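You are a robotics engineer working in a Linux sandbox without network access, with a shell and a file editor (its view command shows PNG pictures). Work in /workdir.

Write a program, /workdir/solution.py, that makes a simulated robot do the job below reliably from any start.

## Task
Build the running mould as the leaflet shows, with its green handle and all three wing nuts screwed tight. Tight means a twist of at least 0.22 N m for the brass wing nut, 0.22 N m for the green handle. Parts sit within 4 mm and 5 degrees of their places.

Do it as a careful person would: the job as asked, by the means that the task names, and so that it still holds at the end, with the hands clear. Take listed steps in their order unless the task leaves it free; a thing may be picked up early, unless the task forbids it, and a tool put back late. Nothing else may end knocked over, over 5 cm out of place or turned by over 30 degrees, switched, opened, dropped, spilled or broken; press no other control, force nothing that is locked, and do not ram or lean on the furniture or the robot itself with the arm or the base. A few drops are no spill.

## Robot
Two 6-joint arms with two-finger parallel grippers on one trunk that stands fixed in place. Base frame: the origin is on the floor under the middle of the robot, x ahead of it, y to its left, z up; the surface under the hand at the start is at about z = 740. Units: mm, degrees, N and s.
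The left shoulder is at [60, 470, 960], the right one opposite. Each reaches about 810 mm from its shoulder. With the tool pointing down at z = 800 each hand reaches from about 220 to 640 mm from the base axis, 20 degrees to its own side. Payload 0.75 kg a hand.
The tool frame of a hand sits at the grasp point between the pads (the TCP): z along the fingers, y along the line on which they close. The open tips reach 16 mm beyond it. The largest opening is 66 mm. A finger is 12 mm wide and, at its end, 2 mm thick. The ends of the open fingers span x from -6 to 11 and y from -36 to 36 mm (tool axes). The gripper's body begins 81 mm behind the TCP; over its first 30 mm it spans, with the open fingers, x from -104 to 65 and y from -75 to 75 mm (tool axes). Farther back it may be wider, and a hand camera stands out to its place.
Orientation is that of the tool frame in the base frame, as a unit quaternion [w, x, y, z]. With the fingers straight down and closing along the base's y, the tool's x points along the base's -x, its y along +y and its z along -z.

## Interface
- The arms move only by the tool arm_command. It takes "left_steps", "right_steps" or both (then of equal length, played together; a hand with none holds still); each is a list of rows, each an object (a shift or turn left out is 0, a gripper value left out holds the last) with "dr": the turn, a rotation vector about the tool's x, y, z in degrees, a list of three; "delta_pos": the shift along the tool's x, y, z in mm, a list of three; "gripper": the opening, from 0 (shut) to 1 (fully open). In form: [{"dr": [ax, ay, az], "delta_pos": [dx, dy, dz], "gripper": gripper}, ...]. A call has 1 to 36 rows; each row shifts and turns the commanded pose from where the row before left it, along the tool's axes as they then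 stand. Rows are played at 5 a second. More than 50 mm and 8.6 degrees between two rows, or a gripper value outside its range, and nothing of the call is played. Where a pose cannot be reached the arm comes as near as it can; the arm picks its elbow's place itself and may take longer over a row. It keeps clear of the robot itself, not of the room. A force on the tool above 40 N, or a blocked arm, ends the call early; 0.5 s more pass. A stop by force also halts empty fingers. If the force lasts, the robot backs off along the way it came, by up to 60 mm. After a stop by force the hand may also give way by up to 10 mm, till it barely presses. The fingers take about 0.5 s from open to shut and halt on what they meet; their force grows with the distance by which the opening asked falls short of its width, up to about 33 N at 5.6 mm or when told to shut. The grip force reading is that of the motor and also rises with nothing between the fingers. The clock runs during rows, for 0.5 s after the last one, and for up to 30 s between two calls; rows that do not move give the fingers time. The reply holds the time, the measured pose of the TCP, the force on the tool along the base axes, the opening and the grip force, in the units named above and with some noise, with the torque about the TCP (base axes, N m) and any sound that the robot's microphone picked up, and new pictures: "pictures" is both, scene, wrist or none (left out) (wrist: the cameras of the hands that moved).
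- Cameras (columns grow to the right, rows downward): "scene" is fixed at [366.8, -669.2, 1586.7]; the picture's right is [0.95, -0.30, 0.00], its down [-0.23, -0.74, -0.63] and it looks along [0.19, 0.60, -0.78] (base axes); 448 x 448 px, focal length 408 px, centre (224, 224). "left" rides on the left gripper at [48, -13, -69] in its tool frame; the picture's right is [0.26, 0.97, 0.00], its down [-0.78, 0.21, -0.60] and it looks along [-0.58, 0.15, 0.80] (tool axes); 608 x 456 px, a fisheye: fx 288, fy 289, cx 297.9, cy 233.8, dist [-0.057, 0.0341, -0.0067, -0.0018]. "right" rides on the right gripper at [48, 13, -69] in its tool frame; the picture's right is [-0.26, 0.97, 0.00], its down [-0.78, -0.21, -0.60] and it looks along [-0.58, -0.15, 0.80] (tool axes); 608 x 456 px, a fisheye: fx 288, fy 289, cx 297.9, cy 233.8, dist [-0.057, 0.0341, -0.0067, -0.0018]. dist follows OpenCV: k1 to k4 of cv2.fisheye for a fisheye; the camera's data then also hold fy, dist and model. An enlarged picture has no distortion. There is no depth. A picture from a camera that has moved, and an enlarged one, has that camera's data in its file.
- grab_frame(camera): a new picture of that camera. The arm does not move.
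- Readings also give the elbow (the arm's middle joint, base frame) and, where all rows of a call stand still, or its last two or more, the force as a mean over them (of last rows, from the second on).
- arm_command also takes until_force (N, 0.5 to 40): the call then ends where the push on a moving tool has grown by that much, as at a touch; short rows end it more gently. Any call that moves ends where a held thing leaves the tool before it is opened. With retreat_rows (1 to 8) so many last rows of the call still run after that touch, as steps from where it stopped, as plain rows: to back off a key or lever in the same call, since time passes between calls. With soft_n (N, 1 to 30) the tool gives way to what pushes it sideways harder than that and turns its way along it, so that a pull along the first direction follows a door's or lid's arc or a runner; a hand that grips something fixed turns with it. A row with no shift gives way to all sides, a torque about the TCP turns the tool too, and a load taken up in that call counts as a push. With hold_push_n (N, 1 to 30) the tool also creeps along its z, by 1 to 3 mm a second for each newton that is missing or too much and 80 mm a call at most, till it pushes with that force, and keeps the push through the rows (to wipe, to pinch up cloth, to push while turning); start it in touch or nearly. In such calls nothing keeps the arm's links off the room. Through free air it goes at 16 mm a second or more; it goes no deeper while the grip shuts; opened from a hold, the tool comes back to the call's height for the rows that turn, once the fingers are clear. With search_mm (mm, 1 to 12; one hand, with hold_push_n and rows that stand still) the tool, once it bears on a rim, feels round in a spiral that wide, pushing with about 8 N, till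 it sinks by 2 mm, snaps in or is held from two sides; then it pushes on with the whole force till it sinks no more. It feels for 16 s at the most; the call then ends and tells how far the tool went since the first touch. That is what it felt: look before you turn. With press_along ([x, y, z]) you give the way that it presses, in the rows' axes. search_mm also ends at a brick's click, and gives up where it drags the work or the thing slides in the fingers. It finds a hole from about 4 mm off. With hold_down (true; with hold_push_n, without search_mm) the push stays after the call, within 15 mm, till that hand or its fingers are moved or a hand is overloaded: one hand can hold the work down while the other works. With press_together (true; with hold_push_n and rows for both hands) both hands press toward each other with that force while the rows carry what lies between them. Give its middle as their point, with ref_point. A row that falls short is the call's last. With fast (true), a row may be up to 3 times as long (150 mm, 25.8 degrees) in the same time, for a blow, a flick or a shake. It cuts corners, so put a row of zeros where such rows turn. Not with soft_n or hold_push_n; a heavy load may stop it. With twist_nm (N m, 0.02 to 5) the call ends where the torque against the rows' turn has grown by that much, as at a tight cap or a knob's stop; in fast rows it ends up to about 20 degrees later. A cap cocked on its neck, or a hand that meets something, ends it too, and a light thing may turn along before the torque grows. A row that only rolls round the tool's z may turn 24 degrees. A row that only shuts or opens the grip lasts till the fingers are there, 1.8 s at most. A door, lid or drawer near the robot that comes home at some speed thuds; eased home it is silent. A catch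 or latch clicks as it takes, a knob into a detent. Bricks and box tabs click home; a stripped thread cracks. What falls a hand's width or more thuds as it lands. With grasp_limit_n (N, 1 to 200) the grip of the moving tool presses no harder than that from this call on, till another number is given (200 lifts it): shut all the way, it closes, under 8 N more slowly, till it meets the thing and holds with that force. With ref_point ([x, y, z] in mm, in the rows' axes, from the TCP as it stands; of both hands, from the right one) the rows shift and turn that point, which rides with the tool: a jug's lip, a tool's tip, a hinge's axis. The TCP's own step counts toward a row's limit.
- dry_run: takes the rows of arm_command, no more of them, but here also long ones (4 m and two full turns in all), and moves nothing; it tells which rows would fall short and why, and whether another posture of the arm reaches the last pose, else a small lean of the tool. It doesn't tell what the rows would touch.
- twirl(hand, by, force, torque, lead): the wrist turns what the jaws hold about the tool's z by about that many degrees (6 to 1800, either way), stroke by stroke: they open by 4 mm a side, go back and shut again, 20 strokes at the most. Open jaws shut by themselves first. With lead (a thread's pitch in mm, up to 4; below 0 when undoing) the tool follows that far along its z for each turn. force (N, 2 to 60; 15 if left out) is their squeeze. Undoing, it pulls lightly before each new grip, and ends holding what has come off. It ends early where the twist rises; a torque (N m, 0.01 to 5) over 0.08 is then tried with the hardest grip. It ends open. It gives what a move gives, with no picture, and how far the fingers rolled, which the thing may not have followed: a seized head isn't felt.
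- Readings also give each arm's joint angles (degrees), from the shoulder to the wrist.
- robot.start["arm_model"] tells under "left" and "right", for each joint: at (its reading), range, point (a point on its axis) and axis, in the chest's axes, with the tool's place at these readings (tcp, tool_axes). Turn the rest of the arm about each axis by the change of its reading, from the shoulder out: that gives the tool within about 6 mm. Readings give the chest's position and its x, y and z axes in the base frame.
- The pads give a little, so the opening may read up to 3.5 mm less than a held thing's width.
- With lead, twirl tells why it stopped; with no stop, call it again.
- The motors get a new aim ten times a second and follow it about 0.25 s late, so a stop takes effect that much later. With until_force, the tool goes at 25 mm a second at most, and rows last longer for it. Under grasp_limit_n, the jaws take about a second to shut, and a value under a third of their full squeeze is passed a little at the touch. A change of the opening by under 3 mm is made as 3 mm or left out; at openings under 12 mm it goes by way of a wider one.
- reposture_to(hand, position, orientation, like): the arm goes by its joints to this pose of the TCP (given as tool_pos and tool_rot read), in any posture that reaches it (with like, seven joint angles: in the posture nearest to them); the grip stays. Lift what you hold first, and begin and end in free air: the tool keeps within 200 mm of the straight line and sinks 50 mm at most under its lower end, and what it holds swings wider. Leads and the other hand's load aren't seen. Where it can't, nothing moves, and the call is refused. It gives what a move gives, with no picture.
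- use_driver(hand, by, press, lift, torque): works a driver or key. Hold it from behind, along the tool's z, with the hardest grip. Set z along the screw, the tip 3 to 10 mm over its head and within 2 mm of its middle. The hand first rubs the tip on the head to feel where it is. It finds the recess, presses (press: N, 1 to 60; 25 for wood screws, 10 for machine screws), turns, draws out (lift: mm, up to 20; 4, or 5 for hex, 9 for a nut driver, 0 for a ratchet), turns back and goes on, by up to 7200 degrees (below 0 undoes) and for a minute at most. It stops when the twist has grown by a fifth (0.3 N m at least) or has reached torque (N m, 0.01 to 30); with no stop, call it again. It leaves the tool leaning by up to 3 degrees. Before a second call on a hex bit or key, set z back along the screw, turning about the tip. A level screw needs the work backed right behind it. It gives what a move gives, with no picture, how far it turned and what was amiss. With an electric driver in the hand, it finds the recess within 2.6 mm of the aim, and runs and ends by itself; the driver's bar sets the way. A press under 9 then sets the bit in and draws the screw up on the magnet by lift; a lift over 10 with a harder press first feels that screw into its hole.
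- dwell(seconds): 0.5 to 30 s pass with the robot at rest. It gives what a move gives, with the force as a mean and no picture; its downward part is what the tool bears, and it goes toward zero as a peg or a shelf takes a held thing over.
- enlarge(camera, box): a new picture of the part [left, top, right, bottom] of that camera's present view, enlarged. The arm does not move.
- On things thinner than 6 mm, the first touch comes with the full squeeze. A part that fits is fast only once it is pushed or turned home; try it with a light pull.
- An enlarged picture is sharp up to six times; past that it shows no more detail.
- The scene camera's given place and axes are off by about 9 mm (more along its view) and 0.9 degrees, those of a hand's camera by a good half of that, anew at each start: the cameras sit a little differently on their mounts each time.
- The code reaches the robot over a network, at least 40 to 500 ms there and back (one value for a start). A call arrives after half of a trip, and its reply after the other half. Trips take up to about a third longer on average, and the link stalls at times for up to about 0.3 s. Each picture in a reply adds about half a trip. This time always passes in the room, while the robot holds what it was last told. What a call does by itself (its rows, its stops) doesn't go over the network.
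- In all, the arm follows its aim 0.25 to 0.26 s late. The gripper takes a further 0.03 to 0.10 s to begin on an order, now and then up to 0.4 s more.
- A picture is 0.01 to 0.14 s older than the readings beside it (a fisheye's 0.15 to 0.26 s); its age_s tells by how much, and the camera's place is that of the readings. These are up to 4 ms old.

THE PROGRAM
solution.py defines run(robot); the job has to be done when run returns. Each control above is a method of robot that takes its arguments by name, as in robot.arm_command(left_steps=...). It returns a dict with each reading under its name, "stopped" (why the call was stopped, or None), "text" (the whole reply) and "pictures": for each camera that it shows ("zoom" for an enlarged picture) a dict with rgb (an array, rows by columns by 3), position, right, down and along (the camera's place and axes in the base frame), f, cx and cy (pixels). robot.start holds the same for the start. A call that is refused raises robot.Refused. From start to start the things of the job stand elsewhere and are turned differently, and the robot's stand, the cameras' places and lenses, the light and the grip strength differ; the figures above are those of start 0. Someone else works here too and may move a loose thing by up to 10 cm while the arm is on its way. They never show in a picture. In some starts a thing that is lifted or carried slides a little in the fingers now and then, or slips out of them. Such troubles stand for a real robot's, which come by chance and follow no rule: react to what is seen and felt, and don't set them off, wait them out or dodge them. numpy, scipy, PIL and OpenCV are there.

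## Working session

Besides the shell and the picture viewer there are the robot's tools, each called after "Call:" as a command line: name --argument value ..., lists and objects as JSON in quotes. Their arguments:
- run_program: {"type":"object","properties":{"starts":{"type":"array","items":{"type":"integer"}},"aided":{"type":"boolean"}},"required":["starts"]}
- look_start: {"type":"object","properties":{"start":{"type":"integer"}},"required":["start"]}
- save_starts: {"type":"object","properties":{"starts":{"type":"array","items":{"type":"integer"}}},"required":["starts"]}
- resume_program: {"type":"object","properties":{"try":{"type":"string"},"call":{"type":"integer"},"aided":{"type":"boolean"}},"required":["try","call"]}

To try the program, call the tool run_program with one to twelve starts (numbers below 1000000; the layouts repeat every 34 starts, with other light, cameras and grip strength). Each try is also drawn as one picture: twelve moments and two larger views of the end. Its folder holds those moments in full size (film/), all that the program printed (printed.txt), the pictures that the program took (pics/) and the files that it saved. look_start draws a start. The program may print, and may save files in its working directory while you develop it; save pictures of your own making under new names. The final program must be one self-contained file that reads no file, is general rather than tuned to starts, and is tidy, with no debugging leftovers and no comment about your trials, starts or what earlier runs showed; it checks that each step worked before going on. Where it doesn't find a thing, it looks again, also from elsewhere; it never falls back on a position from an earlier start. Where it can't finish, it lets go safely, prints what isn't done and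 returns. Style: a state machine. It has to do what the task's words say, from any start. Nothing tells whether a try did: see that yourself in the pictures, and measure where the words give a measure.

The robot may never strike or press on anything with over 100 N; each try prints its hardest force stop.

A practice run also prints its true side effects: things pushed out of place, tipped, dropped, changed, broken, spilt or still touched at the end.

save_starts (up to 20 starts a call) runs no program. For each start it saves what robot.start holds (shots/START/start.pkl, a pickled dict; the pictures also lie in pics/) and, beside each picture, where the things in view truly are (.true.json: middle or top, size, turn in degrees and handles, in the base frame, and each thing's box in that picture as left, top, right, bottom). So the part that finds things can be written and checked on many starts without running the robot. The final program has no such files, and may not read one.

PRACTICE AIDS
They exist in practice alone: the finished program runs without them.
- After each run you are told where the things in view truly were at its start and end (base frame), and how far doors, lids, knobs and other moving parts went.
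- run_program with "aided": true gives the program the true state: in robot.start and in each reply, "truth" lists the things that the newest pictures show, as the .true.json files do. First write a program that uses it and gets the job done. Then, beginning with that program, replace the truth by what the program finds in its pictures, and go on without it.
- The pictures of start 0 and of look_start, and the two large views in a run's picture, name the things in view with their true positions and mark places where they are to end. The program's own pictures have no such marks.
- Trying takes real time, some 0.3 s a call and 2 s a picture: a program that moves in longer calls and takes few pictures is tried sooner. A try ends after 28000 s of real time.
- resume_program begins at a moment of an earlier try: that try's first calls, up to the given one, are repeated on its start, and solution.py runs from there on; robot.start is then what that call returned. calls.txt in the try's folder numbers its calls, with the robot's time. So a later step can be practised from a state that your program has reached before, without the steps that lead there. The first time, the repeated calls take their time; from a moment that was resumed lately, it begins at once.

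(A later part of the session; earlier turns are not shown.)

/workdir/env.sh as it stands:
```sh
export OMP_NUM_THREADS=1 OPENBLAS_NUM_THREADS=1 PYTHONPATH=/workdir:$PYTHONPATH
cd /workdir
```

```bash
. /workdir/env.sh; cd /workdir; cat src/p7_*.py | head -300
```

```text
# ---------------------------------------------------------------- grasps and the order of moves

class Grasp:
    """The tool's pose in a part's frame. Only a final grasp can put the part in its place.

    On the bench, the line on which the fingers close may rise by the slant at the most.
    """

    def __init__(self, contact, approach, closing, depth, width, final, cost, slant=0.75):
        self.T = frame(approach, closing, contact) @ pose(None, [-PAD_X, 0, depth - TIP])
        self.width, self.final, self.cost, self.slant = width, final, cost, slant
        self.opening = min(width + 17, OPEN)

    def at(self, T):
        grasp = copy.copy(self)
        grasp.T = T
        return grasp


def fan(contact, approach, closing, depth, width, tilts, final=False, cost=0.0, slant=0.75):
    """Grasps at one place, tilted about the line on which the fingers close, either way round."""
    return [Grasp(contact, rmat(tilt * closing) @ approach, way * closing, depth, width, final, cost + abs(tilt) / 200, slant)
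            for tilt in tilts for way in (1, -1)]


def on_axis(height, depth, width):
    """Grasps from above with the part's axis on that of the wrist."""
    return [Grasp([0, way * PAD_X, height], -Z, way * X, depth, width, True, 0) for way in (1, -1)]


TILTS = (0, -15, 15, -30, 30, -45, 45, -57, 57)
WING_TIPS = [g for depth, tilts, cost in ((3.6, (45, 135), 0), (4.5, (65, 90, 115), 0), (3, (35, 145), 0.3))
             for g in fan([0, 0, 14.6], -Z, X, depth, 41, np.outer(tilts, (-1, 1)).ravel(), cost=cost, slant=0.15)]
GRASPS = dict(
    slipper=fan([4, 0, 10], -Z, Y, 5, 50, TILTS, True) + fan([19, 0, 29], -Z, Y, 7, 44, TILTS, True, 0.2),
    stock=fan([0, 10, 58], -Z, X, 12, 18, TILTS[:5], True) + fan([0, 55, 58], -Z, X, 12, 18, TILTS)
    + [g for side in (-X, X) for g in fan([0, 83, 52.5], side, Z, 5, 35, (0, -30, 30), cost=0.5)],
    brace=fan([0, 0, 8], -Z, Y, 4.5, 24, TILTS[:5], True) + fan([0, 0, 8.5], -Z, Y, 4, 24, TILTS[5:], True)
    + [g for x in (-55, 55) for g in fan([x, 0, 8], -Z, Y, 4.2, 24, (0, -25, 25, -45, 45), cost=0.7)]
    + [g for side in (-Y, Y) for g in fan([30, 0, 5.8], side, Z, 7, 11.6, (0, -30, 30), cost=0.5)],
    nut=on_axis(15, 9, 41) + WING_TIPS
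    + fan([0, 1, 5], -Y, Z, 3, 11, TILTS[:5], cost=1) + fan([0, 4, 4.6], -Y, Z, 3, 9.5, TILTS[:3], cost=1.4)
    + [g for side in (-1, 1) for g in fan([3 * side, 4.3, 4.6], -Y, Z, 3, 9.5, (44 * side, 52 * side), cost=1.6)]
    + [g for side in (-1, 1) for g in fan([13.5 * side, 0, 10.5], -Y, unit([side, 0, -1]), 4, 10, (38 * side, 48 * side), cost=1.5)],
    handle=on_axis(32, 9, 36) + fan([0, 0, 32], -Z, X, 8, 36, np.outer((22, 38, 52, 77, 105, 125, 150, 170), (-1, 1)).ravel())
    + fan([0, 0, 22], -Y, Z, 5, 44, TILTS, cost=0.7)
    + [g for side in (-1, 1) for g in fan([0, 0, 32], -Y, unit([side, 0, 0.5]), 6, 39, (-35 * side, -42 * side, 42 * side, 55 * side), cost=1.5)],
    template=[g for y in (60, 82, 104) for g in fan([0, y, 64], -Z, X, 6, 23, TILTS, True, abs(y - 82) / 100)]
    + [g for y, z in ((63, 50.8), (82, 52), (101, 50.8)) for g in fan([10.5, y, z], -X, Z, 7.5, 41, (0, -20, 20, -40, 40))]
    + [g for y in (55, 82, 109) for g in fan([-10.5, y, 64], X, Z, 9, 16, (0, -20, 20, -40, 40), cost=abs(y - 82) / 100)]
    + [g for y in (60, 104) for g in fan([0, y, 62], Z, X, 5, 23, (0, -20, 20, -40, 40))])


@functools.cache
def crowding(name, grasp):
    """A cost for how near the part comes to the hand's camera."""
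    room = SHAPES[name].distance(apply(grasp.T, [[48, 0, -69]]))[0]
    return 3 * ramp(room, 65, 20) ** 2 if room > 15 else np.inf


def dislike(rig, body, grasp):
    """What speaks against a grasp wherever the part lies."""
    return grasp.cost + crowding(body.name, grasp) + 2 * rig.failures[body, grasp]


def way_in(T):
    """The direction in which open fingers come down on a part without touching it."""
    return unit(T[..., :3, 1] * T[..., 2:3, 1] - Z)


def backed(T, by, aloft=False):
    """The tool so far back on its way to a part that lies on the bench or is held aloft."""
    return shifted(T, -by * np.where(np.asarray(aloft)[..., None], T[..., :3, 2], way_in(T)))


RISE = 45.0
COMFORT = np.array([30, 9, 30, 50, 30, 45])


def leeway(q):
    return np.minimum(q - LIMITS[:, 0], LIMITS[:, 1] - q)


def strain(arm, tools, aloft=False, fine=False):
    """How awkward it is for the arm to come down to these tool poses; inf where it cannot. Fine work needs a bent elbow."""
    q, above = arm.postures(tools), arm.postures(backed(tools, RISE, aloft))
    cost = (ramp(leeway(q), COMFORT, 0) ** 2).sum(-1) + (np.abs(q - above).max(-1) / 40) ** 2 + (q[..., 3] / 170) ** 2
    cost = cost + fine * (np.maximum(65 - q[..., 2], 0) / 18) ** 2
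    return np.where(np.isfinite(cost) & (leeway(q) > COMFORT / 15).all(-1), cost, np.inf)


def grasp_strain(arm, grasp, poses, aloft=False, fine=False):
    """The strain of a grasp on a part at these poses; inf where the fingers would meet the bench."""
    tools, cost = poses @ grasp.T, np.full(len(poses), np.inf)
    aloft, fine = np.broadcast_arrays(aloft, fine, cost)[:2]
    heights = (tools[:, 2, :3] @ hand_shape(round(grasp.opening)).corners.T).min(1) + tools[:, 2, 3] - BENCH
    usable = (heights > 0.3) & (aloft | (np.abs(tools[:, 2, 1]) < grasp.slant))
    cost[usable] = strain(arm, tools[usable], aloft[usable], fine[usable])
    return cost


def tightness(arm, T, opening, bodies, ghosts=(), aloft=False, part=None):
    """A cost for how near the hand comes to things on its way to a pose; inf if it is too near, or meets the part it is after."""
    least = FAR
    for back in (0, 20, RISE):
        tool = backed(T, back, aloft)
        q, hand = arm.postures(tool), arm.hand(tool, opening)
        if np.isnan(q).any() or part and separation(hand, part) < 1.5:
            return np.inf
        least = min(least, room(arm, q, [hand], bodies) - back / 10,
                    *(min(separation(hand, ghost), limb_gap(arm.limbs(q), ghost)) - 18 for ghost in ghosts))
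    return 2 * ramp(least, 10, 1) ** 2 if least > 1 else np.inf


def aliases(body):
    """The poses that a part has as well; a round part's x axis is made level."""
    if body.name != 'handle':
        return np.array([body.T, body.T @ pose(rx(180), [0, 0, 11.6])][:2 if body.name == 'brace' else 1])
    axis = body.T[:3, 2]
    if abs(axis[2]) > 0.9:
        return np.array([body.T @ pose(rz(yaw)) for yaw in range(0, 180, 15)])
    return frame(axis, Z, body.T[:3, 3])[None]


def picking_cost(rig, body, others):
    """The cost of the easiest grasp on a part as it lies among others."""
    poses, best = aliases(body), np.inf
    options = [(cost + dislike(rig, body, grasp), arm, T, grasp) for arm in rig.arms for grasp in GRASPS[body.name]
               for cost, T in zip(grasp_strain(arm, grasp, poses), poses)]
    for cost, arm, T, grasp in sorted(options, key=lambda option: option[0]):
        if cost < best:
            best = min(best, cost + tightness(arm, T @ grasp.T, grasp.opening, others, part=body.at(T)))
    return best


GRID = 5.0
GRID_SIZE = ((WORK_AREA[1] - WORK_AREA[0]) / GRID).astype(int) + 40


def cells(points):
    return np.clip(np.rint((points[..., :2] - WORK_AREA[0]) / GRID).astype(np.int32) + 20, 0, GRID_SIZE - 1)


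def look_up(table):
    return lambda points: table[tuple(np.moveaxis(cells(points), -1, 0))]


def heights(solids):
    """A map of the bench with the tops of these convex solids."""
    table = np.zeros(GRID_SIZE, np.float32)
    for corners in sorted(solids, key=lambda corners: corners[:, 2].max()):
        cv2.fillConvexPoly(table, cv2.convexHull(cells(corners)[:, ::-1].copy()), corners[:, 2].max())
    return table


def skyline(bodies, ghosts):
    """A function of places on the bench: how high a hand has to stay there."""
    tables = [cv2.dilate(heights([apply(body.T, hull) for body in group for hull in body.shape.hulls]), disc(size)) + margin
              for group, size, margin in ((bodies, 3, 3), (ghosts, 9, 20))]
    return look_up(np.maximum(*tables))


def free_room(bench, bodies):
    """Functions of places on the bench: how far from its rim, and how far from these bodies."""
    masks = heights([bench.corners]) > 0, heights([apply(body.T, body.shape.corners) for body in bodies]) == 0
    return [look_up(GRID * np.minimum(cv2.distanceTransform(mask.astype(np.uint8), cv2.DIST_L2, 5), 100)) for mask in masks]


def spread(poses, points):
    """These points at each of these poses."""
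    return points @ poses[:, :3, :3].transpose(0, 2, 1) + poses[:, None, :3, 3]


def lying_about(shape, turns, step):
    """Poses all over the near part of the bench."""
    places = np.mgrid[220:640:step, -560:561:step, :1].reshape(3, -1).T
    return np.vstack([shifted(np.repeat(resting(shape, R, np.zeros(2))[None], len(places), 0), places) for R in turns])


ROLLING = 7.5
STABLE = dict(slipper=[np.eye(3)], stock=[np.eye(3)], brace=[np.eye(3)], nut=[np.eye(3), rx(90)],
              handle=[np.eye(3), rx(77)], template=[ry(90), ry(-69)])


def set_downs(rig, body, lies):
    """Poses in which a part may be put down in one of these lies, and a cost for the lack of room there."""
    poses = lying_about(body.shape, [rz(yaw) @ R for R in lies for yaw in range(0, 360, 30)], 40)
    rim, things = free_room(rig.bench, rig.others(body) + rig.reserved + [TRUNK])
    points = spread(poses, probes(body.name)[1][:30])
    rim, things = rim(points).min(1), things(points).min(1)
    cost = 1.5 * ramp(things, 100, 10) ** 2 + ramp(rim, 50, 10) ** 2 + norm(poses[:, :2, 3] - body.centre[:2]) / 700
    cost = cost + ROLLING * (body.name == 'nut') * (poses[:, 2, 2] < 0.5)
    return poses[(rim > 15) & (things > 15)], cost[(rim > 15) & (things > 15)]


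@functools.cache
def meeting_poses(name):
    """Poses in the air between the arms, where one hand may take a part from the other."""
    turns = Rotation.random(900, rng=0).as_matrix()
    places = np.random.default_rng(0).uniform([300, -50, BENCH + 170], [460, 50, BENCH + 240], (len(turns), 3))
    return np.array([pose(R, p - R @ SHAPES[name].centre) for R, p in zip(turns, places)])


@functools.cache
def clash(giving, taking):
    """A cost for how close two hands come with these grasps on one part."""
    giver, taker = (Body('', hand_shape(round(g.opening)), g.T) for g in (giving, taking))
    least = min(separation(giver.at(shifted(giver.T, -a * giver.T[:3, 2])), taker.at(shifted(taker.T, -b * taker.T[:3, 2])))
                for a, b in ((0, 0), (20, 0), (0, 20)))
    return 2 * ramp(least, 25, 6) ** 2 if least > 6 else np.inf


START, GOAL, DOWN, AIR = range(4)
OVERHEAD = dict(slipper=45 * Z, stock=86 * Z, template=90 * Z + 40 * X, brace=56 * Z, nut=35 * Z, handle=35 * Z)
PASSING = dict(template=2, brace=2, stock=2, nut=6)
TAKERS = {name: WING_TIPS if name == 'nut' else [grasp for grasp in grasps if grasp.final] for name, grasps in GRASPS.items()}
DEAD_END = 24.0
Step = collections.namedtuple('Step', 'arm kind T grasp')


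class Plan:
    """The cheapest chain of grasps, set-downs and handovers that takes a part to one of its goals.

    Each step is an arm with a grasp on the part at a pose. Collisions are checked only along the
    cheapest chain, and then the search is repeated, till a chain holds. Ghosts are what will stand
    on the bench when the part is needed, and some parts will be gone by then. A plan that puts the
    part aside is carried out before that, and ends at its first set-down.
    """

    def __init__(self, rig, body, goals, goal_costs=0.0, ghosts=(), aside=False, gone=()):
        self.rig, self.body, self.ghosts, self.aside, self.gone = rig, body, ghosts, aside, gone
        self.holder = next((k for k, arm in enumerate(rig.arms) if arm.load is body), None)
        self.grasps = GRASPS[body.name] + [arm.grasp for arm in rig.arms if arm.load is body]
        downs, down_costs = set_downs(rig, body, STABLE[body.name])
        groups = [aliases(body), np.array(goals), downs,
                  meeting_poses(body.name)[:None if body.name in PASSING else 0]]
        self.poses, self.kind = np.vstack(groups), np.repeat(range(4), [len(group) for group in groups])
        self.extra = np.zeros(len(self.poses))
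        self.extra[self.kind == GOAL], self.extra[self.kind == DOWN] = goal_costs, down_costs
        self.cost = np.empty((2, len(self.poses), len(self.grasps)), np.float32)
        goal, overhead = self.kind == GOAL, groups[GOAL] @ pose(None, OVERHEAD[body.name])
        for (k, arm), (index, grasp) in itertools.product(enumerate(rig.arms), enumerate(self.grasps)):
            cost = grasp_strain(arm, grasp, self.poses, self.kind == AIR, goal & (body.name != 'slipper'))
            cost[goal] += np.where(grasp.final & (leeway(arm.postures(overhead @ grasp.T)) > 3).all(1), 0, np.inf)
            self.cost[k, :, index] = cost + (dislike(rig, body, grasp) if grasp in GRASPS[body.name] else 0)
        self.prune()
        self.checked = set()
        self.total, self.steps = self.search()

    def prune(self):
        """Rules out the set-downs at which the hand would plainly be among other things."""
        roof = skyline(self.rig.others(self.body, *self.gone) + [TRUNK], self.ghosts)
        for index, grasp in enumerate(self.grasps):
            nodes = np.flatnonzero((self.kind == DOWN) & np.isfinite(self.cost[..., index]).any(0))
            points = spread(self.poses[nodes] @ grasp.T, hand_shape(round(grasp.opening)).skin[::20])
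            self.cost[:, nodes[(points[..., 2] < roof(points)).any(1)], index] = np.inf

    def cheapest(self):
        """The cheapest chain as far as is known: its cost, and the arm, pose and grasp of each step, as numbers."""
        count, cost = len(GRASPS[self.body.name]), self.cost
        ends, air = np.flatnonzero((self.kind == GOAL) | (self.kind == DOWN)), np.flatnonzero(self.kind == AIR)
        passing = np.full((2, len(self.grasps), count), np.inf)
        takers = [index for index, grasp in enumerate(GRASPS[self.body.name]) if grasp in TAKERS[self.body.name]]
        for (k, given), taken in itertools.product(np.argwhere(np.isfinite(cost[:, air]).any(1)), takers):
            passing[k, given, taken] = PASSING[self.body.name] + clash(self.grasps[given], self.grasps[taken])
            if np.isfinite(passing[k, given, taken]):
                passing[k, given, taken] += (cost[k, air, given] + cost[1 - k, air, taken]).min()
        lying, legs = np.where(self.kind == GOAL, self.extra, np.inf), []
        for first in [False] * 3 + [True]:
            if first and self.aside:
                lying = np.where(self.kind == DOWN, np.minimum(lying, self.extra + DEAD_END), np.inf)
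            putting = (cost[:, ends] + lying[ends, None]).min(1)
            once = np.minimum(putting, (passing + putting[::-1, None, :count]).min(2))
            holding = np.minimum(putting, (passing + once[::-1, None, :count]).min(2))
            legs.append((lying, putting, once, holding))
            lying = np.where(self.kind == GOAL, lying, self.extra + 2 + (cost + holding[:, None])[..., :count].min((0, 2)))

        node, chain = lying[self.kind == START].argmin(), []
        total = lying[node] if self.holder is None else holding[self.holder, count]
        for lying, putting, once, holding in legs[::-1] if np.isfinite(total) else []:
            if chain or self.holder is None:
                k, index = np.unravel_index((cost[:, node] + holding)[:, :count].argmin(), (2, count))
                chain.append((k, node, index))
            else:
                k, index = self.holder, count
            for now, then in ((holding, once), (once, putting)):
                if now[k, index] < putting[k, index]:
                    taken = (passing[k, index] + then[1 - k, :count]).argmin()
                    node = air[(cost[k, air, index] + cost[1 - k, air, taken]).argmin()]
                    chain += [(k, node, index), (1 - k, node, taken)]
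                    k, index = 1 - k, taken
            node = ends[(cost[k, ends, index] + lying[ends]).argmin()]
            chain.append((k, node, index))
            if self.kind[node] == GOAL or self.aside and lying[node] == self.extra[node] + DEAD_END:
                break
        return total, chain

    def tightness(self, k, node, index):
        grasp, kind = self.grasps[index], self.kind[node]
        if self.ghosts and kind == GOAL:
```

```bash
. /workdir/env.sh; cd /workdir; cat src/p7_*.py | tail -n +301
```

```text
            return 0.0
        return tightness(self.rig.arms[k], self.poses[node] @ grasp.T, grasp.opening, self.rig.others(self.body, *self.gone),
                         self.ghosts if kind == DOWN or not self.aside else (), kind == AIR,
                         self.body.at(self.poses[node]) if grasp in GRASPS[self.body.name] else None)

    def search(self):
        """The cost and the steps of the cheapest chain that holds; no steps if there is none."""
        for _ in range(150):
            (total, chain), before = self.cheapest(), self.cost.copy()
            first = self.holder is None and not self.checked
            starts = [tuple(step) for step in np.argwhere(np.isfinite(self.cost[:, self.kind == START]))] if first else []
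            for step in set(chain + starts) - self.checked:
                self.cost[step] += self.tightness(*step)
                self.checked.add(step)
            for given, taken in zip(chain, chain[1:]):
                if self.kind[given[1]] == AIR and given[0] != taken[0] and not self.can_meet(given, taken):
                    self.cost[:, given[1]] = np.inf
            if all(self.cost[step] < before[step] + 0.1 for step in chain):
                steps = [Step(self.rig.arms[k], self.kind[node], self.poses[node], self.grasps[index]) for k, node, index in chain]
                return total, steps[:[step.kind for step in steps].index(DOWN) + 1] if self.aside and steps else steps
        return np.inf, []

    def can_meet(self, *steps):
        (giver, p), (taker, q) = ((self.rig.arms[k], self.rig.arms[k].postures(self.poses[node] @ self.grasps[index].T))
                                  for k, node, index in steps)
        return min(norm(giver.limbs(p)[:, None] - taker.limbs(q)).min() - 2 * LIMB, limb_gap(giver.limbs(p), taker.hand(taker.tool(q))),
                   limb_gap(taker.limbs(q), giver.hand(giver.tool(p)))) > 30


def touches(spots, tilts, random):
    """Tool poses, leaning at random between these tilts, in which shut fingertips touch one of the spots from above."""
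    corners = hand_shape(0).corners
    while True:
        T = pose(rz(random.uniform(0, 360)) @ ry(180 - random.uniform(*tilts)) @ rz(random.uniform(0, 360))) @ pose(None, [-PAD_X, 0, -TIP])
        yield shifted(T, spots[random.integers(len(spots))] - apply(T, corners[corners[:, 2] == TIP])[:, 2].min() * Z)


FACES = dict(slipper=[(Z, [60, 0, 17.6]), (Z, [-60, 0, 17.6])], stock=[(-X, [-9, 55, 50]), (X, [9, 55, 50])],
             brace=[(-Z, [0, 0, 0]), (Z, [0, 0, 11.6]), (Y, [0, 12, 6])], template=[(X, [11.5, 83, 50]), (-X, [9.5, 83, 42])])
WOODEN = ('slipper', 'stock', 'brace')
Slide = collections.namedtuple('Slide', 'arm T by pressing')


def slide_shifts(rig, body):
    """The shifts along the bench that take a part to where a hand can take it; the best first."""
    others, shifts, shares = rig.others(body), [], np.linspace(0, 1, 7)[1:]
    apart = np.array([separation(body, other) for other in others])
    for by in np.vstack([circle(length, 16) for length in (50, 80, 120, 160)]):
        way = [body.at(shifted(body.T, share * by)) for share in shares]
        clear = all((np.array([separation(twin, other) for other in others]) > np.minimum(apart + 0.2 * share * norm(by) - 1, 18)).all()
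                    for twin, share in zip(way, shares))
        if clear and rig.bench.distance(apply(way[-1].T, body.shape.corners) + Z).max() < -10:
            barred = ramp(min((separation(way[-1], ghost) for ghost in rig.reserved), default=FAR), FAR, 20)
            shifts.append((picking_cost(rig, way[-1], others) + 2 * barred + norm(by) / 150, by))
    return [by for cost, by in sorted(shifts, key=lambda shift: shift[0]) if np.isfinite(cost)]


def slide_poses(rig, body, by, pressing):
    """Tool poses in which shut fingertips press on a part's upper face, or stand ready to push it through its middle."""
    if pressing:
        faces = [apply(body.T, spot) for normal, spot in FACES.get(body.name, []) if body.T[2, :3] @ normal > 0.8]
        spots, probe, gaps = np.array(faces).reshape(-1, 3), 8 * Z, (3, FAR)
    else:
        line = apply(body.T, probes(body.name)[0]).mean(0) - np.outer(np.arange(-20, body.shape.radius + 40, 1.5), unit(by))
        spots, probe, gaps = np.vstack([np.insert(line[:, :2], 2, BENCH + z, 1) for z in (3.5, 6, 10)]), 0, (4, 9)
        spots = spots[np.abs(body.shape.distance(apply(inv(body.T), spots)) - 14) < 11]
    for T in itertools.islice(touches(spots, (0, 60), rig.random), min(600 * len(spots), 1500)):
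        hand = Body('', hand_shape(0), shifted(T, probe))
        apart = separation(hand, body)
        ahead = (separation(hand.at(shifted(T, 3 * unit(by) + rise * Z)), body) for rise in (0, 3))
        if gaps[0] < apart < gaps[1] and (pressing or next(ahead) < apart - 1.6 and next(ahead) < apart + 0.3):
            yield T


def best_slide(rig, body):
    """How fingertips slide a part to where a hand can take it. Wood follows them if they press on it; the rest is better pushed."""
    shifts, others = slide_shifts(rig, body)[:12], rig.others(body)
    for pressing, by in itertools.product((body.name in WOODEN, body.name not in WOODEN), shifts):
        tools = np.array(list(slide_poses(rig, body, by, pressing))).reshape(-1, 4, 4)
        options = [(cost, arm, T) for arm in rig.arms
                   for cost, T in zip(sum(strain(arm, shifted(tools, share * by), fine=True) for share in (0, 0.5, 1)), tools)]
        for cost, arm, T in sorted((option for option in options if np.isfinite(option[0])), key=lambda option: option[0])[:80]:
            if all(tightness(arm, shifted(T, share * by), 0, others, part=None if pressing or share else body) < 0.8 for share in (0, 0.3, 0.6, 1)):
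                return Slide(arm, T, by, pressing)
    return None


# ---------------------------------------------------------------- where the parts belong

State = enum.Enum('State', 'SURVEY PREPARE SLIPPER STOCK TEMPLATE HANDLE LOW_BRACE HIGH_BRACE LOW_NUT HIGH_NUT STOCK_NUT '
                           'CHECK RECOVER GIVE_UP DONE')
Place = collections.namedtuple('Place', 'part stud seats')
Stud = collections.namedtuple('Stud', 'part top')
STUDS = dict(centre=Stud('slipper', [*CENTRE_STUD, 78.9]), low=Stud('slipper', [*LOW_STUD, 90.8]),
             high=Stud('slipper', [*HIGH_STUD, 102.8]), stock=Stud('stock', [*(STOCK_STUD - CENTRE_STUD), 102.7]))


def seats(spot, z, yaws=(0,)):
    return np.array([pose(rz(yaw), [*spot, z]) for yaw in yaws])


def brace_seats(post, stud, z):
    return seats((post + stud)[:2] / 2, z, azimuth(stud - post) + np.array([0, 180]))


ANY_WAY = range(0, 360, 30)
PLACES = {
    State.SLIPPER: Place('slipper', None, seats((0, 0), 0)),
    State.STOCK: Place('stock', 'centre', seats(CENTRE_STUD, 0)),
    State.TEMPLATE: Place('template', 'centre', seats(CENTRE_STUD, 0)),
    State.HANDLE: Place('handle', 'centre', seats(CENTRE_STUD, 72, ANY_WAY)),
    State.LOW_BRACE: Place('brace', 'low', brace_seats(LOW_STUD, STOCK_STUD, 71.8)),
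    State.HIGH_BRACE: Place('brace', 'high', brace_seats(HIGH_STUD, STOCK_STUD, 83.8)),
    State.LOW_NUT: Place('nut', 'low', seats(LOW_STUD, 83.6, ANY_WAY)),
    State.HIGH_NUT: Place('nut', 'high', seats(HIGH_STUD, 95.6, ANY_WAY)),
    State.STOCK_NUT: Place('nut', 'stock', seats(STOCK_STUD, 95.6, ANY_WAY))}
SCREWS = ('handle', 'nut')
ELBOW_ROOM = 24.0


def ghosts(site, before=None):
    """The mould as it will stand on a site before this step, or in the end."""
    return [Body(place.part, SHAPES[place.part], site @ place.seats[0])
            for state, place in PLACES.items() if before is None or state.value < before.value]


@functools.cache
def props(state):
    """Tool poses, in the slipper's frame, in which shut fingertips hold the mould down while a hand turns this screw."""
    mould = ghosts(np.eye(4), State(state.value + 1))
    turning = Shape().lathe(0, 0, [(45, 0), (65, 75)]).lathe(0, 0, [(100, 85), (100, 400)]).done(20)
    mould.append(Body('', turning, shifted(mould[-1].T, 15 * Z * (state is State.HANDLE))))
    if state is State.HANDLE:
        spots = [[x, y, top] for x, top in ((-118.5, 71.8), (118.5, 83.8)) for y in (-11, 11)]
    else:
        spots = [[x, y, 17.6] for x in (-64, 64) for y in (-10, 10)] + [[0, -35, 70], [0, 75, 72]]
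        spots += [apply(body.T, [x, 0, 11.6]) for body in mould if body.name == 'brace' for x in (-50, 0, 50)]

    def clear(T):
        hands = [Body('', hand_shape(0), backed(shifted(T, rise * Z), back, True)) for rise, back in ((6, 0), (12, 25), (12, RISE))]
        return all(separation(hand, body) > 5 and apply(hand.T, hand.shape.corners)[:, 2].min() > 15 for hand in hands for body in mould)

    return np.array(list(itertools.islice(filter(clear, touches(spots, (15, 58), np.random.default_rng(0))), 300)))


def upright_strain(arm, places):
    """The strain of standing straight above these places with the wrist's roll in mid range."""
    outward = unit((places - arm.shoulder) * [1, 1, 0])
    tools = np.zeros((len(places), 4, 4))
    tools[:, :3], tools[:, 3, 3] = np.stack([-outward, np.cross(Z, outward), 0 * outward - Z, places], 2), 1
    return strain(arm, tools, fine=True)


def screwing_strain(rig, sites, state, held):
    """How awkward it is on each site for one arm to turn a screw, and for the other to hold the mould if it is to be held."""
    screws, costs = spread(sites, PLACES[state].seats[:1, :3, 3] + (37 if state is State.HANDLE else 22) * Z)[:, 0], []
    for arm in rig.arms:
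        costs.append(2 * upright_strain(arm, screws))
        able = np.isfinite(costs[-1])
        if held and able.any():
            costs[-1][able] += np.min([strain(rig.other(arm), sites[able] @ T, True) for T in props(state)[:150]], 0)
    return np.minimum(*costs)


def sites(rig, slipper):
    """Unlike poses for the slipper at which the arms can build the mould, and their rough costs; the best first."""
    poses = np.vstack([[slipper.T], lying_about(slipper.shape, [rz(yaw) for yaw in range(0, 360, 10)], 20)])
    cost = np.r_[0, 2 + norm(poses[1:, :2, 3] - slipper.T[:2, 3]) / 700]
    base = np.mgrid[-130:131:20, -25:26:50, :1].reshape(3, -1).T
    outline = np.vstack([base, np.mgrid[-9:10:18, -46:176:17, :1].reshape(3, -1).T])
    rim, fixtures = (f(spread(poses, outline)).min(1) for f in free_room(rig.bench, [b for b in rig.bodies if b.name not in GRASPS]))
    cost = cost + np.where((rim > 10) & (fixtures > 35), 2 * ramp(rim, 35, 10) ** 2 + 3 * ramp(fixtures, 110, 35) ** 2, np.inf)
    poses, cost = poses[np.isfinite(cost)], cost[np.isfinite(cost)]
    for body in rig.others(slipper):
        if body.name in GRASPS:
            apart = free_room(rig.bench, [body])[1](spread(poses, base if body.name == 'stock' else outline)).min(1)
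            cost = cost + np.where(apart < ELBOW_ROOM + GRID, 5 if body.name == 'template' else 3, 1.5 * ramp(apart, 90, ELBOW_ROOM) ** 2)
    screws = [state for state, place in PLACES.items() if place.part in SCREWS]
    bound = cost + sum(screwing_strain(rig, poses, state, False) for state in screws)
    best = np.argsort(bound)[:min(3000, np.isfinite(bound).sum())]
    poses, cost = poses[best], cost[best] + sum(screwing_strain(rig, poses[best], state, True) for state in screws)
    for name in ('stock', 'template', 'brace'):
        for place, body in zip([place for place in PLACES.values() if place.part == name], rig.named(name)):
            handed = name == 'template' and body.T[2, 2] < 0.8
            cost = cost + np.min([strain(arm, poses @ place.seats[0] @ grasp.T, fine=True) + dislike(rig, body, grasp)
                                  + (2 + 2 * handed) * ((arm.side * body.T[1, 3] > 0) != handed)
                                  for arm in rig.arms for grasp in GRASPS[name] if grasp.final], 0)
    best = []
    for index in np.argsort(cost)[:np.isfinite(cost).sum()]:
        if len(best) < 12 and all((np.array(gap(poses[index], poses[other])) > (45, 25)).any() for other in best):
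            best.append(index)
    return poses[best], cost[best]
```

```bash
. /workdir/env.sh; cd /workdir; cat tr.sh; cat t_k.py | head -30; bash tr.sh 045_start9 200 300 | cut -c1-230
```

```text
# tr.sh RUN FROM TO [exclude-regex]
awk -v a=$2 -v b=$3 '{n=substr($1,2)+0} n>=a && n<=b' runs/$1/trace.txt | grep -Ev "${4:-@@@}" | sed 's/  */ /g; s/\[0\. 0\. 0\.\]//; s/\[ /[/g' | cut -c1-${W:-170}
from lib import *
L=dv.load(sys.argv[1],False)
for n in range(int(sys.argv[2]),int(sys.argv[3])+1):
    d=L[n]; rows=d['_kw'].get('left_steps') or d['_kw'].get('right_steps') or []
    print(n,d['_name'],len(rows),d.get('t'),d.get('left_width'),d.get('right_width'),d.get('right_grip_force'),d.get('right_force'),d.get('sound'),[(t['centre'],t.get('tilt')) for t in d.get('truth') or [] if 'nut' in t['name'] and t['centre'][2]>760 and t['centre'][2] not in (834,846)][:1])
[200] feed [0.2 -0.5 30.2] [0.1 -0.5 30.2] tip 0.1
[203] feed [-0.7 -0.4 27.9] [-0.7 -0.4 27.8] tip 0.1
[206] feed [0.9 0.8 26.3] [0.9 0.8 26.4] tip 0.1
[209] feed [-0.4 -0.2 22.9] [-0.4 -0.2 22.8] tip 0.0
[212] feed [0.8 0.5 20.2] [0.8 0.5 20.2] tip 0.1
[215] feed [0.4 0.2 18.4] [0.3 0.2 18.3] tip 0.1
[218] feed [-0.5 -0.7 14.6] [-0.4 -0.7 14.6] tip 0.2
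[221] feed [0.2 -0.8 9.9] [0.1 -0.8 9.9] tip 0.1
[224] feed [-0.6 -0.6 5.8] [-0.6 -0.6 5.7] tip 0.1
[227] feed [-0.6 -0.2 1.3] [-0.6 -0.2 1.3] tip 0.2
[230] feed [0.6 0.6 -0.4] [0.6 0.6 -0.4] tip 0.3
[233] feed [0.4 0.7 -0.5] [0.4 0.7 -0.5] tip 0.5
[236] feed [0.6 0.8 -0.4] [0.6 0.8 -0.4] tip 0.9
[240] track 0.73 778 [-0.06 0.03 -0.32 0.02] stock yaw -0.14
[240] == TEMPLATE cpu 168 wall 807
[240] template lS(551,580|t1) lA(351,77|t40) rA(351,77|t52) rA(272,11|t37) lA(272,11|t45) lG(387,87|t15)
[244] confirm template 0.67 [-0.02 1.68 -4.56 0.93 -1.4 0. ]
[250] confirm template 0.64 [0.11 0.17 2.54 1.84 1.2 0.12]
[257] inspect template 0.26 [-3.52 3.89 10.54 -0.52 -5.99 4.17] 13.70 
[257] template lA(389,53|t48) rA(389,53|t38) rA(272,11|t37) lA(272,11|t45) lG(387,87|t15)
[260] inspect template 0.08 [4.3 -1.04 -7.01 -3.1 5.34 -0.78] 14.60 
[265] taker sees 0.12 [6.72 -0.78 -10.38 -1.54 -0.3 -0.9 ]
[270] taker sees 0.09 [-2.24 0.77 -3.12 -1.64 0.41 1.14]
[276] Lost put_on:2581>bring:2021>hand_over:1970>take:1894 : the template was not gripped as meant: the fingers closed to 0 mm
[276] == RECOVER cpu 171 wall 869
[281] Stopped recover:2651>free_hands:2631>unload:1947>put:1934>reach:1845>go:1002>follow:926>play:910 : the left arm was stopped: stopped in row 25 (left hand): the forc
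[281] == RECOVER cpu 172 wall 889
[284] Stopped recover:2651>free_hands:2631>unload:1947>put:1934>reach:1845>go:1002>follow:926>play:910 : the left arm was stopped: stopped in row 5 (left hand): the force
[284] == GIVE_UP cpu 172 wall 894
[290] Stopped give_up:2665>free_hands:2631>unload:1947>put:1934>reach:1845>go:1002>follow:926>play:910 : the left arm was stopped: stopped in row 5 (left hand): the force
```

```bash
. /workdir/env.sh; cd /workdir; bash tr.sh 045_start25 270 900 | cut -c1-200 | head -120; cat runs/045_start25/printed.txt
```

```text
[272] inspect template 0.74 [0.11 -0.69 -0.51 0.54 0.24 -0.02] 22.80 
[272] track 0.82 569 [-0.17 0.15 -0.07 -0.06] stock yaw 0.14 [-0.32 0.37 -0.46 0.42 0.14 -0.01] [-0.61 0.16 -0.5 -0.1 0.03 -0.04]
[276] feed [0.8 1.2 38. ] tip 0.2
[280] feed [0.8 1.2 33.6] tip 0.3
[284] feed [0.1 0.8 28.7] tip 0.2
[288] feed [0.6 0.9 22.3] [0.4 1. 21.9] tip 0.1
[292] feed [-0.1 0.7 15.7] [-0.1 0.6 15.9] tip 1.8
[296] feed [2.4 1.7 15.1] [1.5 1.7 14.7] tip 1.3
[300] feed [-0. 4.8 10.3] [0.2 4.9 9.8] tip 2.2
[304] feed [-0.4 2. 5.9] [0.1 1.9 6.2] tip 2.0
[308] feed [-0.7 2. 5.9] [-0.4 2.1 5.7] [-0.4 2. 5.7] tip 0.2
[312] feed [0.7 1.5 4.3] [0.8 1.5 4.1] [0.8 1.5 4. ] tip 0.1
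[316] feed [0.7 2.2 2.2] [0.8 2.2 2. ] [0.8 2.2 2. ] tip 0.2
[320] feed [0.4 -1.1 -0.3] [0.4 -1.1 0. ] [0.3 -1.1 0.1] tip 0.4
[324] feed [-0.3 -1. 0.5] [-0.6 -0.9 0.4] [-0.6 -1. 0.3] tip 0.5
[328] feed [0.6 -1.3 -0.3] [0.6 -1.3 -0.3] [0.6 -1.3 -0.3] tip 0.3
[332] track 0.84 465 [-0.02 0.06 -0.01 -0.07] stock yaw 0.33
[332] == HANDLE cpu 149 wall 883
[332] handle rS(567,-160|t13) rD(580,-419|t13) rD(580,-419|t55) rD(580,-440|t22) rD(580,-440|t0) rG(352,-2|t0)
[337] confirm handle 0.72 [0.43 1.05 -0.22 -0.62 -0.56 0.22]
[342] confirm handle 0.64 [-0.14 0.14 0.55 1.35 -0.32 0.43]
[350] inspect handle 0.68 [0.12 0.4 -0.02 -0.24 -5.45 -0.28] 43.30 
[350] handle rD(580,-419|t14) rD(580,-419|t55) rD(580,-440|t22) rD(580,-440|t0) rG(352,-2|t0)
[351] Lost screw_on:2588>bring:2019>put:1934>reach:1845>go:1002>follow:926>play:907 : the handle has slipped out of the fingers
[351] == RECOVER cpu 151 wall 915
[431] track 0.77 1215 [0.29 -0.18 0.27 0.01] stock yaw 0.59
[431] in place? 0.10 [-0.78 -0.27 3.83]
[431] doubt handle 0.00 0.57 [-89.66 105.66 31.92 110.81 -27.37 -74.16]
[431] == HANDLE cpu 159 wall 1043
[431] handle 
[431] slide handle right [46.19 -19.13 0. ] 42.82 False
[435] confirm handle 0.56 [0.67 -1.28 0.84 1.67 0.75 1.41]
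[442] slid [0.8 0.27 -0.66]
[450] doubt handle 0.19 0.51 [-6.7 7.82 -0.82 -1.79 0.03 -63.68]
[450] handle 
[450] slide handle right [19.13 -46.19 0. ] 4.59 False
[454] confirm handle 0.45 [-0.92 -0.96 2.33 2.08 -0.02 -0.08]
[462] slid [-1.87 -0.47 0.72]
[471] doubt handle 0.07
[471] Lost screw_on:2588>bring:2010>slide:2000 : the handle has not slid as meant
[471] == RECOVER cpu 168 wall 1121
[551] track 0.72 925 [-0.19 0.05 0.01 0.01] stock yaw 0.49
[551] in place? 0.07 [-0.15 -0.13 3.07]
[551] doubt leaflet 0.46 0.42 [1.43 10.84 -0.08 0.08 -0.56 -0.02]
[551] doubt handle 0.09 0.56 [9.38 14.79 -2.2 0.07 -0.84 81.81]
[551] == HANDLE cpu 178 wall 1249
[551] handle 
[551] slide handle right [46.19 19.13 0. ] 12.59 False
[554] confirm handle 0.68 [-0.65 0.44 0.51 0.05 -0.73 2.07]
[562] slid [0.67 0.14 -0.33]
[570] doubt handle 0.53 0.53 [0.02 0.04 -0.1 -0.16 -0.31 -39.23]
[570] handle 
[570] slide handle right [19.13 46.19 0. ] 25.15 False
[573] confirm handle 0.71 [-0.91 0.01 0.49 0.94 -0.27 2.32]
[580] slid [1. -3.05 -0.93]
[588] doubt handle 0.19 0.58 [-9.3 -2.58 -0.41 -0.95 1.66 -84.08]
[588] handle 
[588] slide handle right [-19.13 46.19 0. ] 29.88 False
[591] confirm handle 0.76 [-0.88 -0.5 0.11 0.32 -1.27 -1.77]
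[596] slid [-0.06 0.66 -0.11]
[604] handle 
[604] slide handle right [35.36 -35.36 0. ] 39.50 False
[607] confirm handle 0.76 [0.07 0.49 0.22 -0.79 -0.06 -1.43]
[616] slid [-0.27 2.12 -0.32]
[624] handle 
[624] slide handle right [-35.36 35.36 0. ] 39.99 False
[627] confirm handle 0.62 [-0.48 -0.74 1.21 0.35 -0.91 -0.49]
[633] slid [0.13 0.47 -0.29]
[641] doubt handle 0.07 0.63 [21.12 1.71 -1.74 -0.24 0.75 32.11]
[641] handle 
[641] slide handle right [19.13 -46.19 0. ] 40.58 False
[644] confirm handle 0.71 [-1.3 0.37 0.97 0.5 -0.71 1.88]
[654] slid [0.45 0.62 0.98]
[662] doubt handle 0.08 0.69 [7.29 25.57 -0.34 0.01 -0.11 110.86]
[662] handle 
[662] slide handle right [-35.36 35.36 0. ] 42.37 False
[665] confirm handle 0.71 [-0.78 -0.3 0.34 0.44 -0.44 -2.78]
[671] slid [-0.68 -2.88 0.03]
[679] handle 
[679] slide handle right [19.13 -46.19 0. ] 32.42 False
[682] confirm handle 0.72 [-0.77 0.49 0.32 -0.05 -0.48 0.34]
[689] slid [-0.02 -0.8 1.3 ]
[697] doubt handle 0.10 0.57 [6.83 17.76 -0.1 -0.64 0.26 -145.29]
[697] handle 
[697] slide handle right [-0. -50. 0.] 32.60 False
[700] confirm handle 0.69 [-0.33 0.74 0.12 0.17 -1.23 1.79]
[706] slid [-1.25 0.03 1.19]
[714] doubt handle 0.12 0.57 [7.21 11.33 -0.64 -0.17 1.33 48.7 ]
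[714] handle 
[714] slide handle right [-35.36 35.36 0. ] 41.25 False
[717] confirm handle 0.69 [-0.91 -0.25 0.75 0.86 -0.69 0.6 ]
[727] slid [1.05 0. 0.24]
[735] doubt handle 0.14 0.72 [13.01 6.55 -0.69 0.01 0.74 1.47]
[735] Setback screw_on:2588>bring:2022 : the handle does not get to its place
[735] == GIVE_UP cpu 226 wall 1563
TEMPLATE: no free way for the left arm
HANDLE: the handle has slipped out of the fingers
HANDLE: the handle has not slid as meant
HANDLE: the handle does not get to its place
Not done: handle, low brace, high brace, low nut, high nut, stock nut
```

```bash
. /workdir/env.sh; cd /workdir; ls runs/045_start25/ runs/045_start25/film | head -40; cat sv.py; cat lib.py; cat src/dev1.py
```

```text
runs/045_start25/:
calls.txt
film
film.png
log.pkl
pics
printed.txt
solution.py
trace.txt

runs/045_start25/film:
00_0s.png
01_50s.png
02_87s.png
03_126s.png
04_212s.png
05_320s.png
06_445s.png
07_626s.png
08_863s.png
09_1009s.png
10_1187s.png
11_1336s.png
"""python sv.py RUN n1 n2 ... : draws the views of these calls with the state that followed"""
from lib import *
run=sys.argv[1]; L=dv.load(run); ims=[]; ns=[int(n) for n in sys.argv[2:] if n[0]!='-']; raw='-r' in sys.argv
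for n in ns:
    v,rig=view_at(L,n)
    later=[d for d in L if d['_n']==n+1]
    if later: rig=thaw(later[0]['_before'],None)
    for a in rig.arms:
        if a.load: a.load.T=a.tool(v.q if a.name==v.arm.name else None)@a.hold
    im=draw(v,[] if raw else [b for b in rig.bodies if b.name!='leaflet'],k=2)
    if v.lens is not None and '-f' not in sys.argv: im=im[150:850,250:950]
    ims.append(cv2.resize(im,(700,int(700*im.shape[0]/im.shape[1])),interpolation=cv2.INTER_AREA))
dv.save('tmp/a.png',ims,2 if len(ims)<5 else 3,1.0 if len(ims)<5 else 0.72,ns)
import sys,pickle,glob,json,time
sys.path.insert(0,'/workdir')
import dv
for f in sorted(glob.glob('/workdir/src/p[1-9]*.py')): exec(compile(open(f).read(),f,'exec'))
def draw(v,bodies,col=(255,255,0),k=2,hide=None):
    im=cv2.resize(dv.bright(v.rgb),None,fx=k,fy=k,interpolation=cv2.INTER_CUBIC)
    for b in bodies:
        i,sh,e=edge_points(v,b,hide or bodies,5/k)
        for u in (v.project(apply(b.T,e[:,0]+sh[:,None]*(e[:,1]-e[:,0])))+0.5)*k-0.5: cv2.circle(im,tuple((u*8).round().astype(int)),4,col,-1,cv2.LINE_AA,3)
    return im
def survey_of(run):
    L=dv.load(run); arms={h:Arm(h,L[0]) for h in('left','right')}; E,VT=pickle.load(open(f'/workdir/runs/{run}/cal.pkl','rb'))
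    for a,e in zip(arms.values(),E): a.errors=e
    V=[]
    for d,(h,q,T) in zip([d for d in L if d['_name']=='grab_frame'],VT):
        a=arms[h]; v=View(d['pictures'][h],T,[a.hand(T@inv(a.eye()),66,False)]); v.arm,v.q,v.width=a,q,66; V.append(v)
    return list(arms.values()),V,L
NAMES={'mould slipper':'slipper','mould stock':'stock','zinc template':'template','red brace':'brace','green handle':'handle','brass wing nut':'nut','template rest':'rest','leaflet':'leaflet'}
def truth_of(L):
    out=[]
    for d in L:
        for t in d.get('truth') or []:
            if not any(t['name']==o['name'] and norm(np.subtract(t['centre'],o['centre']))<8 for o in out): out.append(t)
    return out
RUNS=sorted(r.split('/')[-1] for r in glob.glob('/workdir/runs/009_*')+glob.glob('/workdir/runs/010_*')+glob.glob('/workdir/runs/017_*')+glob.glob('/workdir/runs/018_*'))
RUNS.sort(key=lambda r:int(r.split('start')[1]))
exec(open('/workdir/src/dev1.py').read())
def state_at(L,n):
    """the rig as it was before call n"""
    return thaw([d for d in L if d['_n']==n][0]['_before'],None)
def view_at(L,n):
    d=[d for d in L if d['_n']==n][0]; rig=thaw(d['_before'],None); h=d['_kw']['camera']; arm=[a for a in rig.arms if a.name==h][0]
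    if 'left_tool_pos' in d: arm.read(d)
    if d['_name']=='grab_frame':
        p=d['pictures'][h]; q=arm.q; v=View(p,arm.camera(q),[arm.hand(arm.tool(q),whole=False),rig.other(arm).hand()])
    else:
        p=d['pictures']['zoom']; q=arm.q; v=View(p,arm.camera(q)@inv(arm.chain(q)[2]@arm.mount)@picture_pose(p),[arm.hand(arm.tool(q),whole=False),rig.other(arm).hand()])
    v.arm,v.q,v.width=arm,q,arm.width
    return v,rig
def rig_of(run):
    import os
    f=f'/workdir/tmp/rig_{run}.pkl'
    if not os.path.exists(f):
        A,V,L=survey_of(run); rig=Builder.__new__(Builder); rig.robot=Log.__new__(Log); rig.arms=A; rig.random=np.random.default_rng(0)
        rig.bodies=[Body(n,SHAPES[n],T) for n,T in pickle.load(open(f'/workdir/tmp/det_{run}.pkl','rb'))]
        rig.bench=bench_outline(V); rig.reserved=[]
        for a in A: a.read(L[70]); a.told(a.aim_for(a.q)); a.adrift=True
        open(f,'wb').write(freeze(rig))
    rig=thaw(open(f,'rb').read(),Log.__new__(Log)); rig.failures=collections.Counter()
    return rig
import pickle, time, io, base64, zlib
np.set_printoptions(precision=2,suppress=True,linewidth=170)
class _P(pickle.Pickler):
    def persistent_id(s,o):
        if isinstance(o,type) and globals().get(o.__name__) is o and o.__module__==Arm.__module__: return ('g',o.__name__)
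        if isinstance(o,Log): return ('robot',0)
        if isinstance(o,(View,Exception)): return ('view',0)
        if isinstance(o,np.ndarray) and o.ndim==3 and o.dtype==np.uint8: return ('img',o.shape)
        if isinstance(o,Shape):
            for k,v in SHAPES.items():
                if v is o: return ('shape',k)
class _U(pickle.Unpickler):
    def persistent_load(s,p): return Exception if p[1] in ('Lost','Stuck') else globals()[p[1]] if p[0]=='g' else s.robot if p[0]=='robot' else None if p[0]=='view' else np.broadcast_to(np.uint8(0),p[1]) if p[0]=='img' else SHAPES[p[1]]
def freeze(o):
    f=io.BytesIO(); _P(f).dump(o); return zlib.compress(f.getvalue())
def thaw(b,robot):
    u=_U(io.BytesIO(zlib.decompress(b))); u.robot=robot; return u.load()
class Log:
    def __init__(s,robot,n=0):
        s.r=robot; s.n=n; s.Refused=robot.Refused; s.start=robot.start; s.rig=None; s.add('start',{},robot.start,None)
    def add(s,name,kw,r,state):
        d={k:v for k,v in r.items() if k not in('pictures','text')}; d['_before']=state
        d['text']=r.get('text')
        d['pictures']={c:{k:(v if k!='rgb' else cv2.imencode('.png',v)[1]) for k,v in p.items()} for c,p in (r.get('pictures') or {}).items()}
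        with open('log.pkl','ab') as f: pickle.dump((s.n,name,kw,d),f)
        s.n+=1; s.last=r
    def __getattr__(s,name):
        def f(**kw):
            state=freeze(s.rig) if s.rig else None
            r=getattr(s.r,name)(**kw); s.add(name,kw,r,state)
            for a in s.rig.arms if s.rig else []:
                if a.name+'_steps' in kw or kw.get('hand')==a.name: a.was=(a.aim,a.sent,bool(r.get('stopped')))
            return r
        return f
def restore(robot,cls=None):
    robot=Log(robot,CALL); rig=thaw(base64.b64decode(STATE),robot); robot.rig=rig
    if cls: rig.__class__=cls
    for a in rig.arms:
        a.read(robot.start); a.push=getattr(a,'push',0.0); a.observed=getattr(a,'observed',False); a.illusion=getattr(a,'illusion',np.zeros(3)); rig.failures=getattr(rig,'failures',collections.Counter())
        if not hasattr(a,'sent'): a.told(a.aim); a.adrift=True
        elif a.adrift and hasattr(a,'was'): a.aim,a.sent,a.adrift=a.was
    return rig
def say(rig,*a):
    with open('trace.txt','a') as f: print(f'[{rig.robot.n-1}]',*a,file=f)
def finish(rig): rig.robot.dwell(seconds=0.5)
T0=time.time()
def trace(rig,*a):
    if a[0]=='==': a=a+(f'cpu {time.process_time():.0f} wall {time.time()-T0:.0f}',)
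    if 'last' in getattr(rig.robot,'__dict__',{}) and not getattr(rig,'quiet',0): say(rig,*[f'{x:.2f}' if isinstance(x,float) else x for x in a])
def show(steps): return ' '.join(f"{s.arm.name[0]}{'SGDA'[s.kind]}({s.T[0,3]:.0f},{s.T[1,3]:.0f}|t{angle_between((s.T@s.grasp.T)[:3,2],-Z):.0f})" for s in steps)
def blame(e):
    import traceback
    tb=traceback.extract_tb(e.__traceback__)
    s=type(e).__name__+' '+'>'.join(f'{f.name}:{f.lineno}' for f in tb[1:])
    if not isinstance(e,Setback): print(s); raise e
    return s+' : '+str(e)
```

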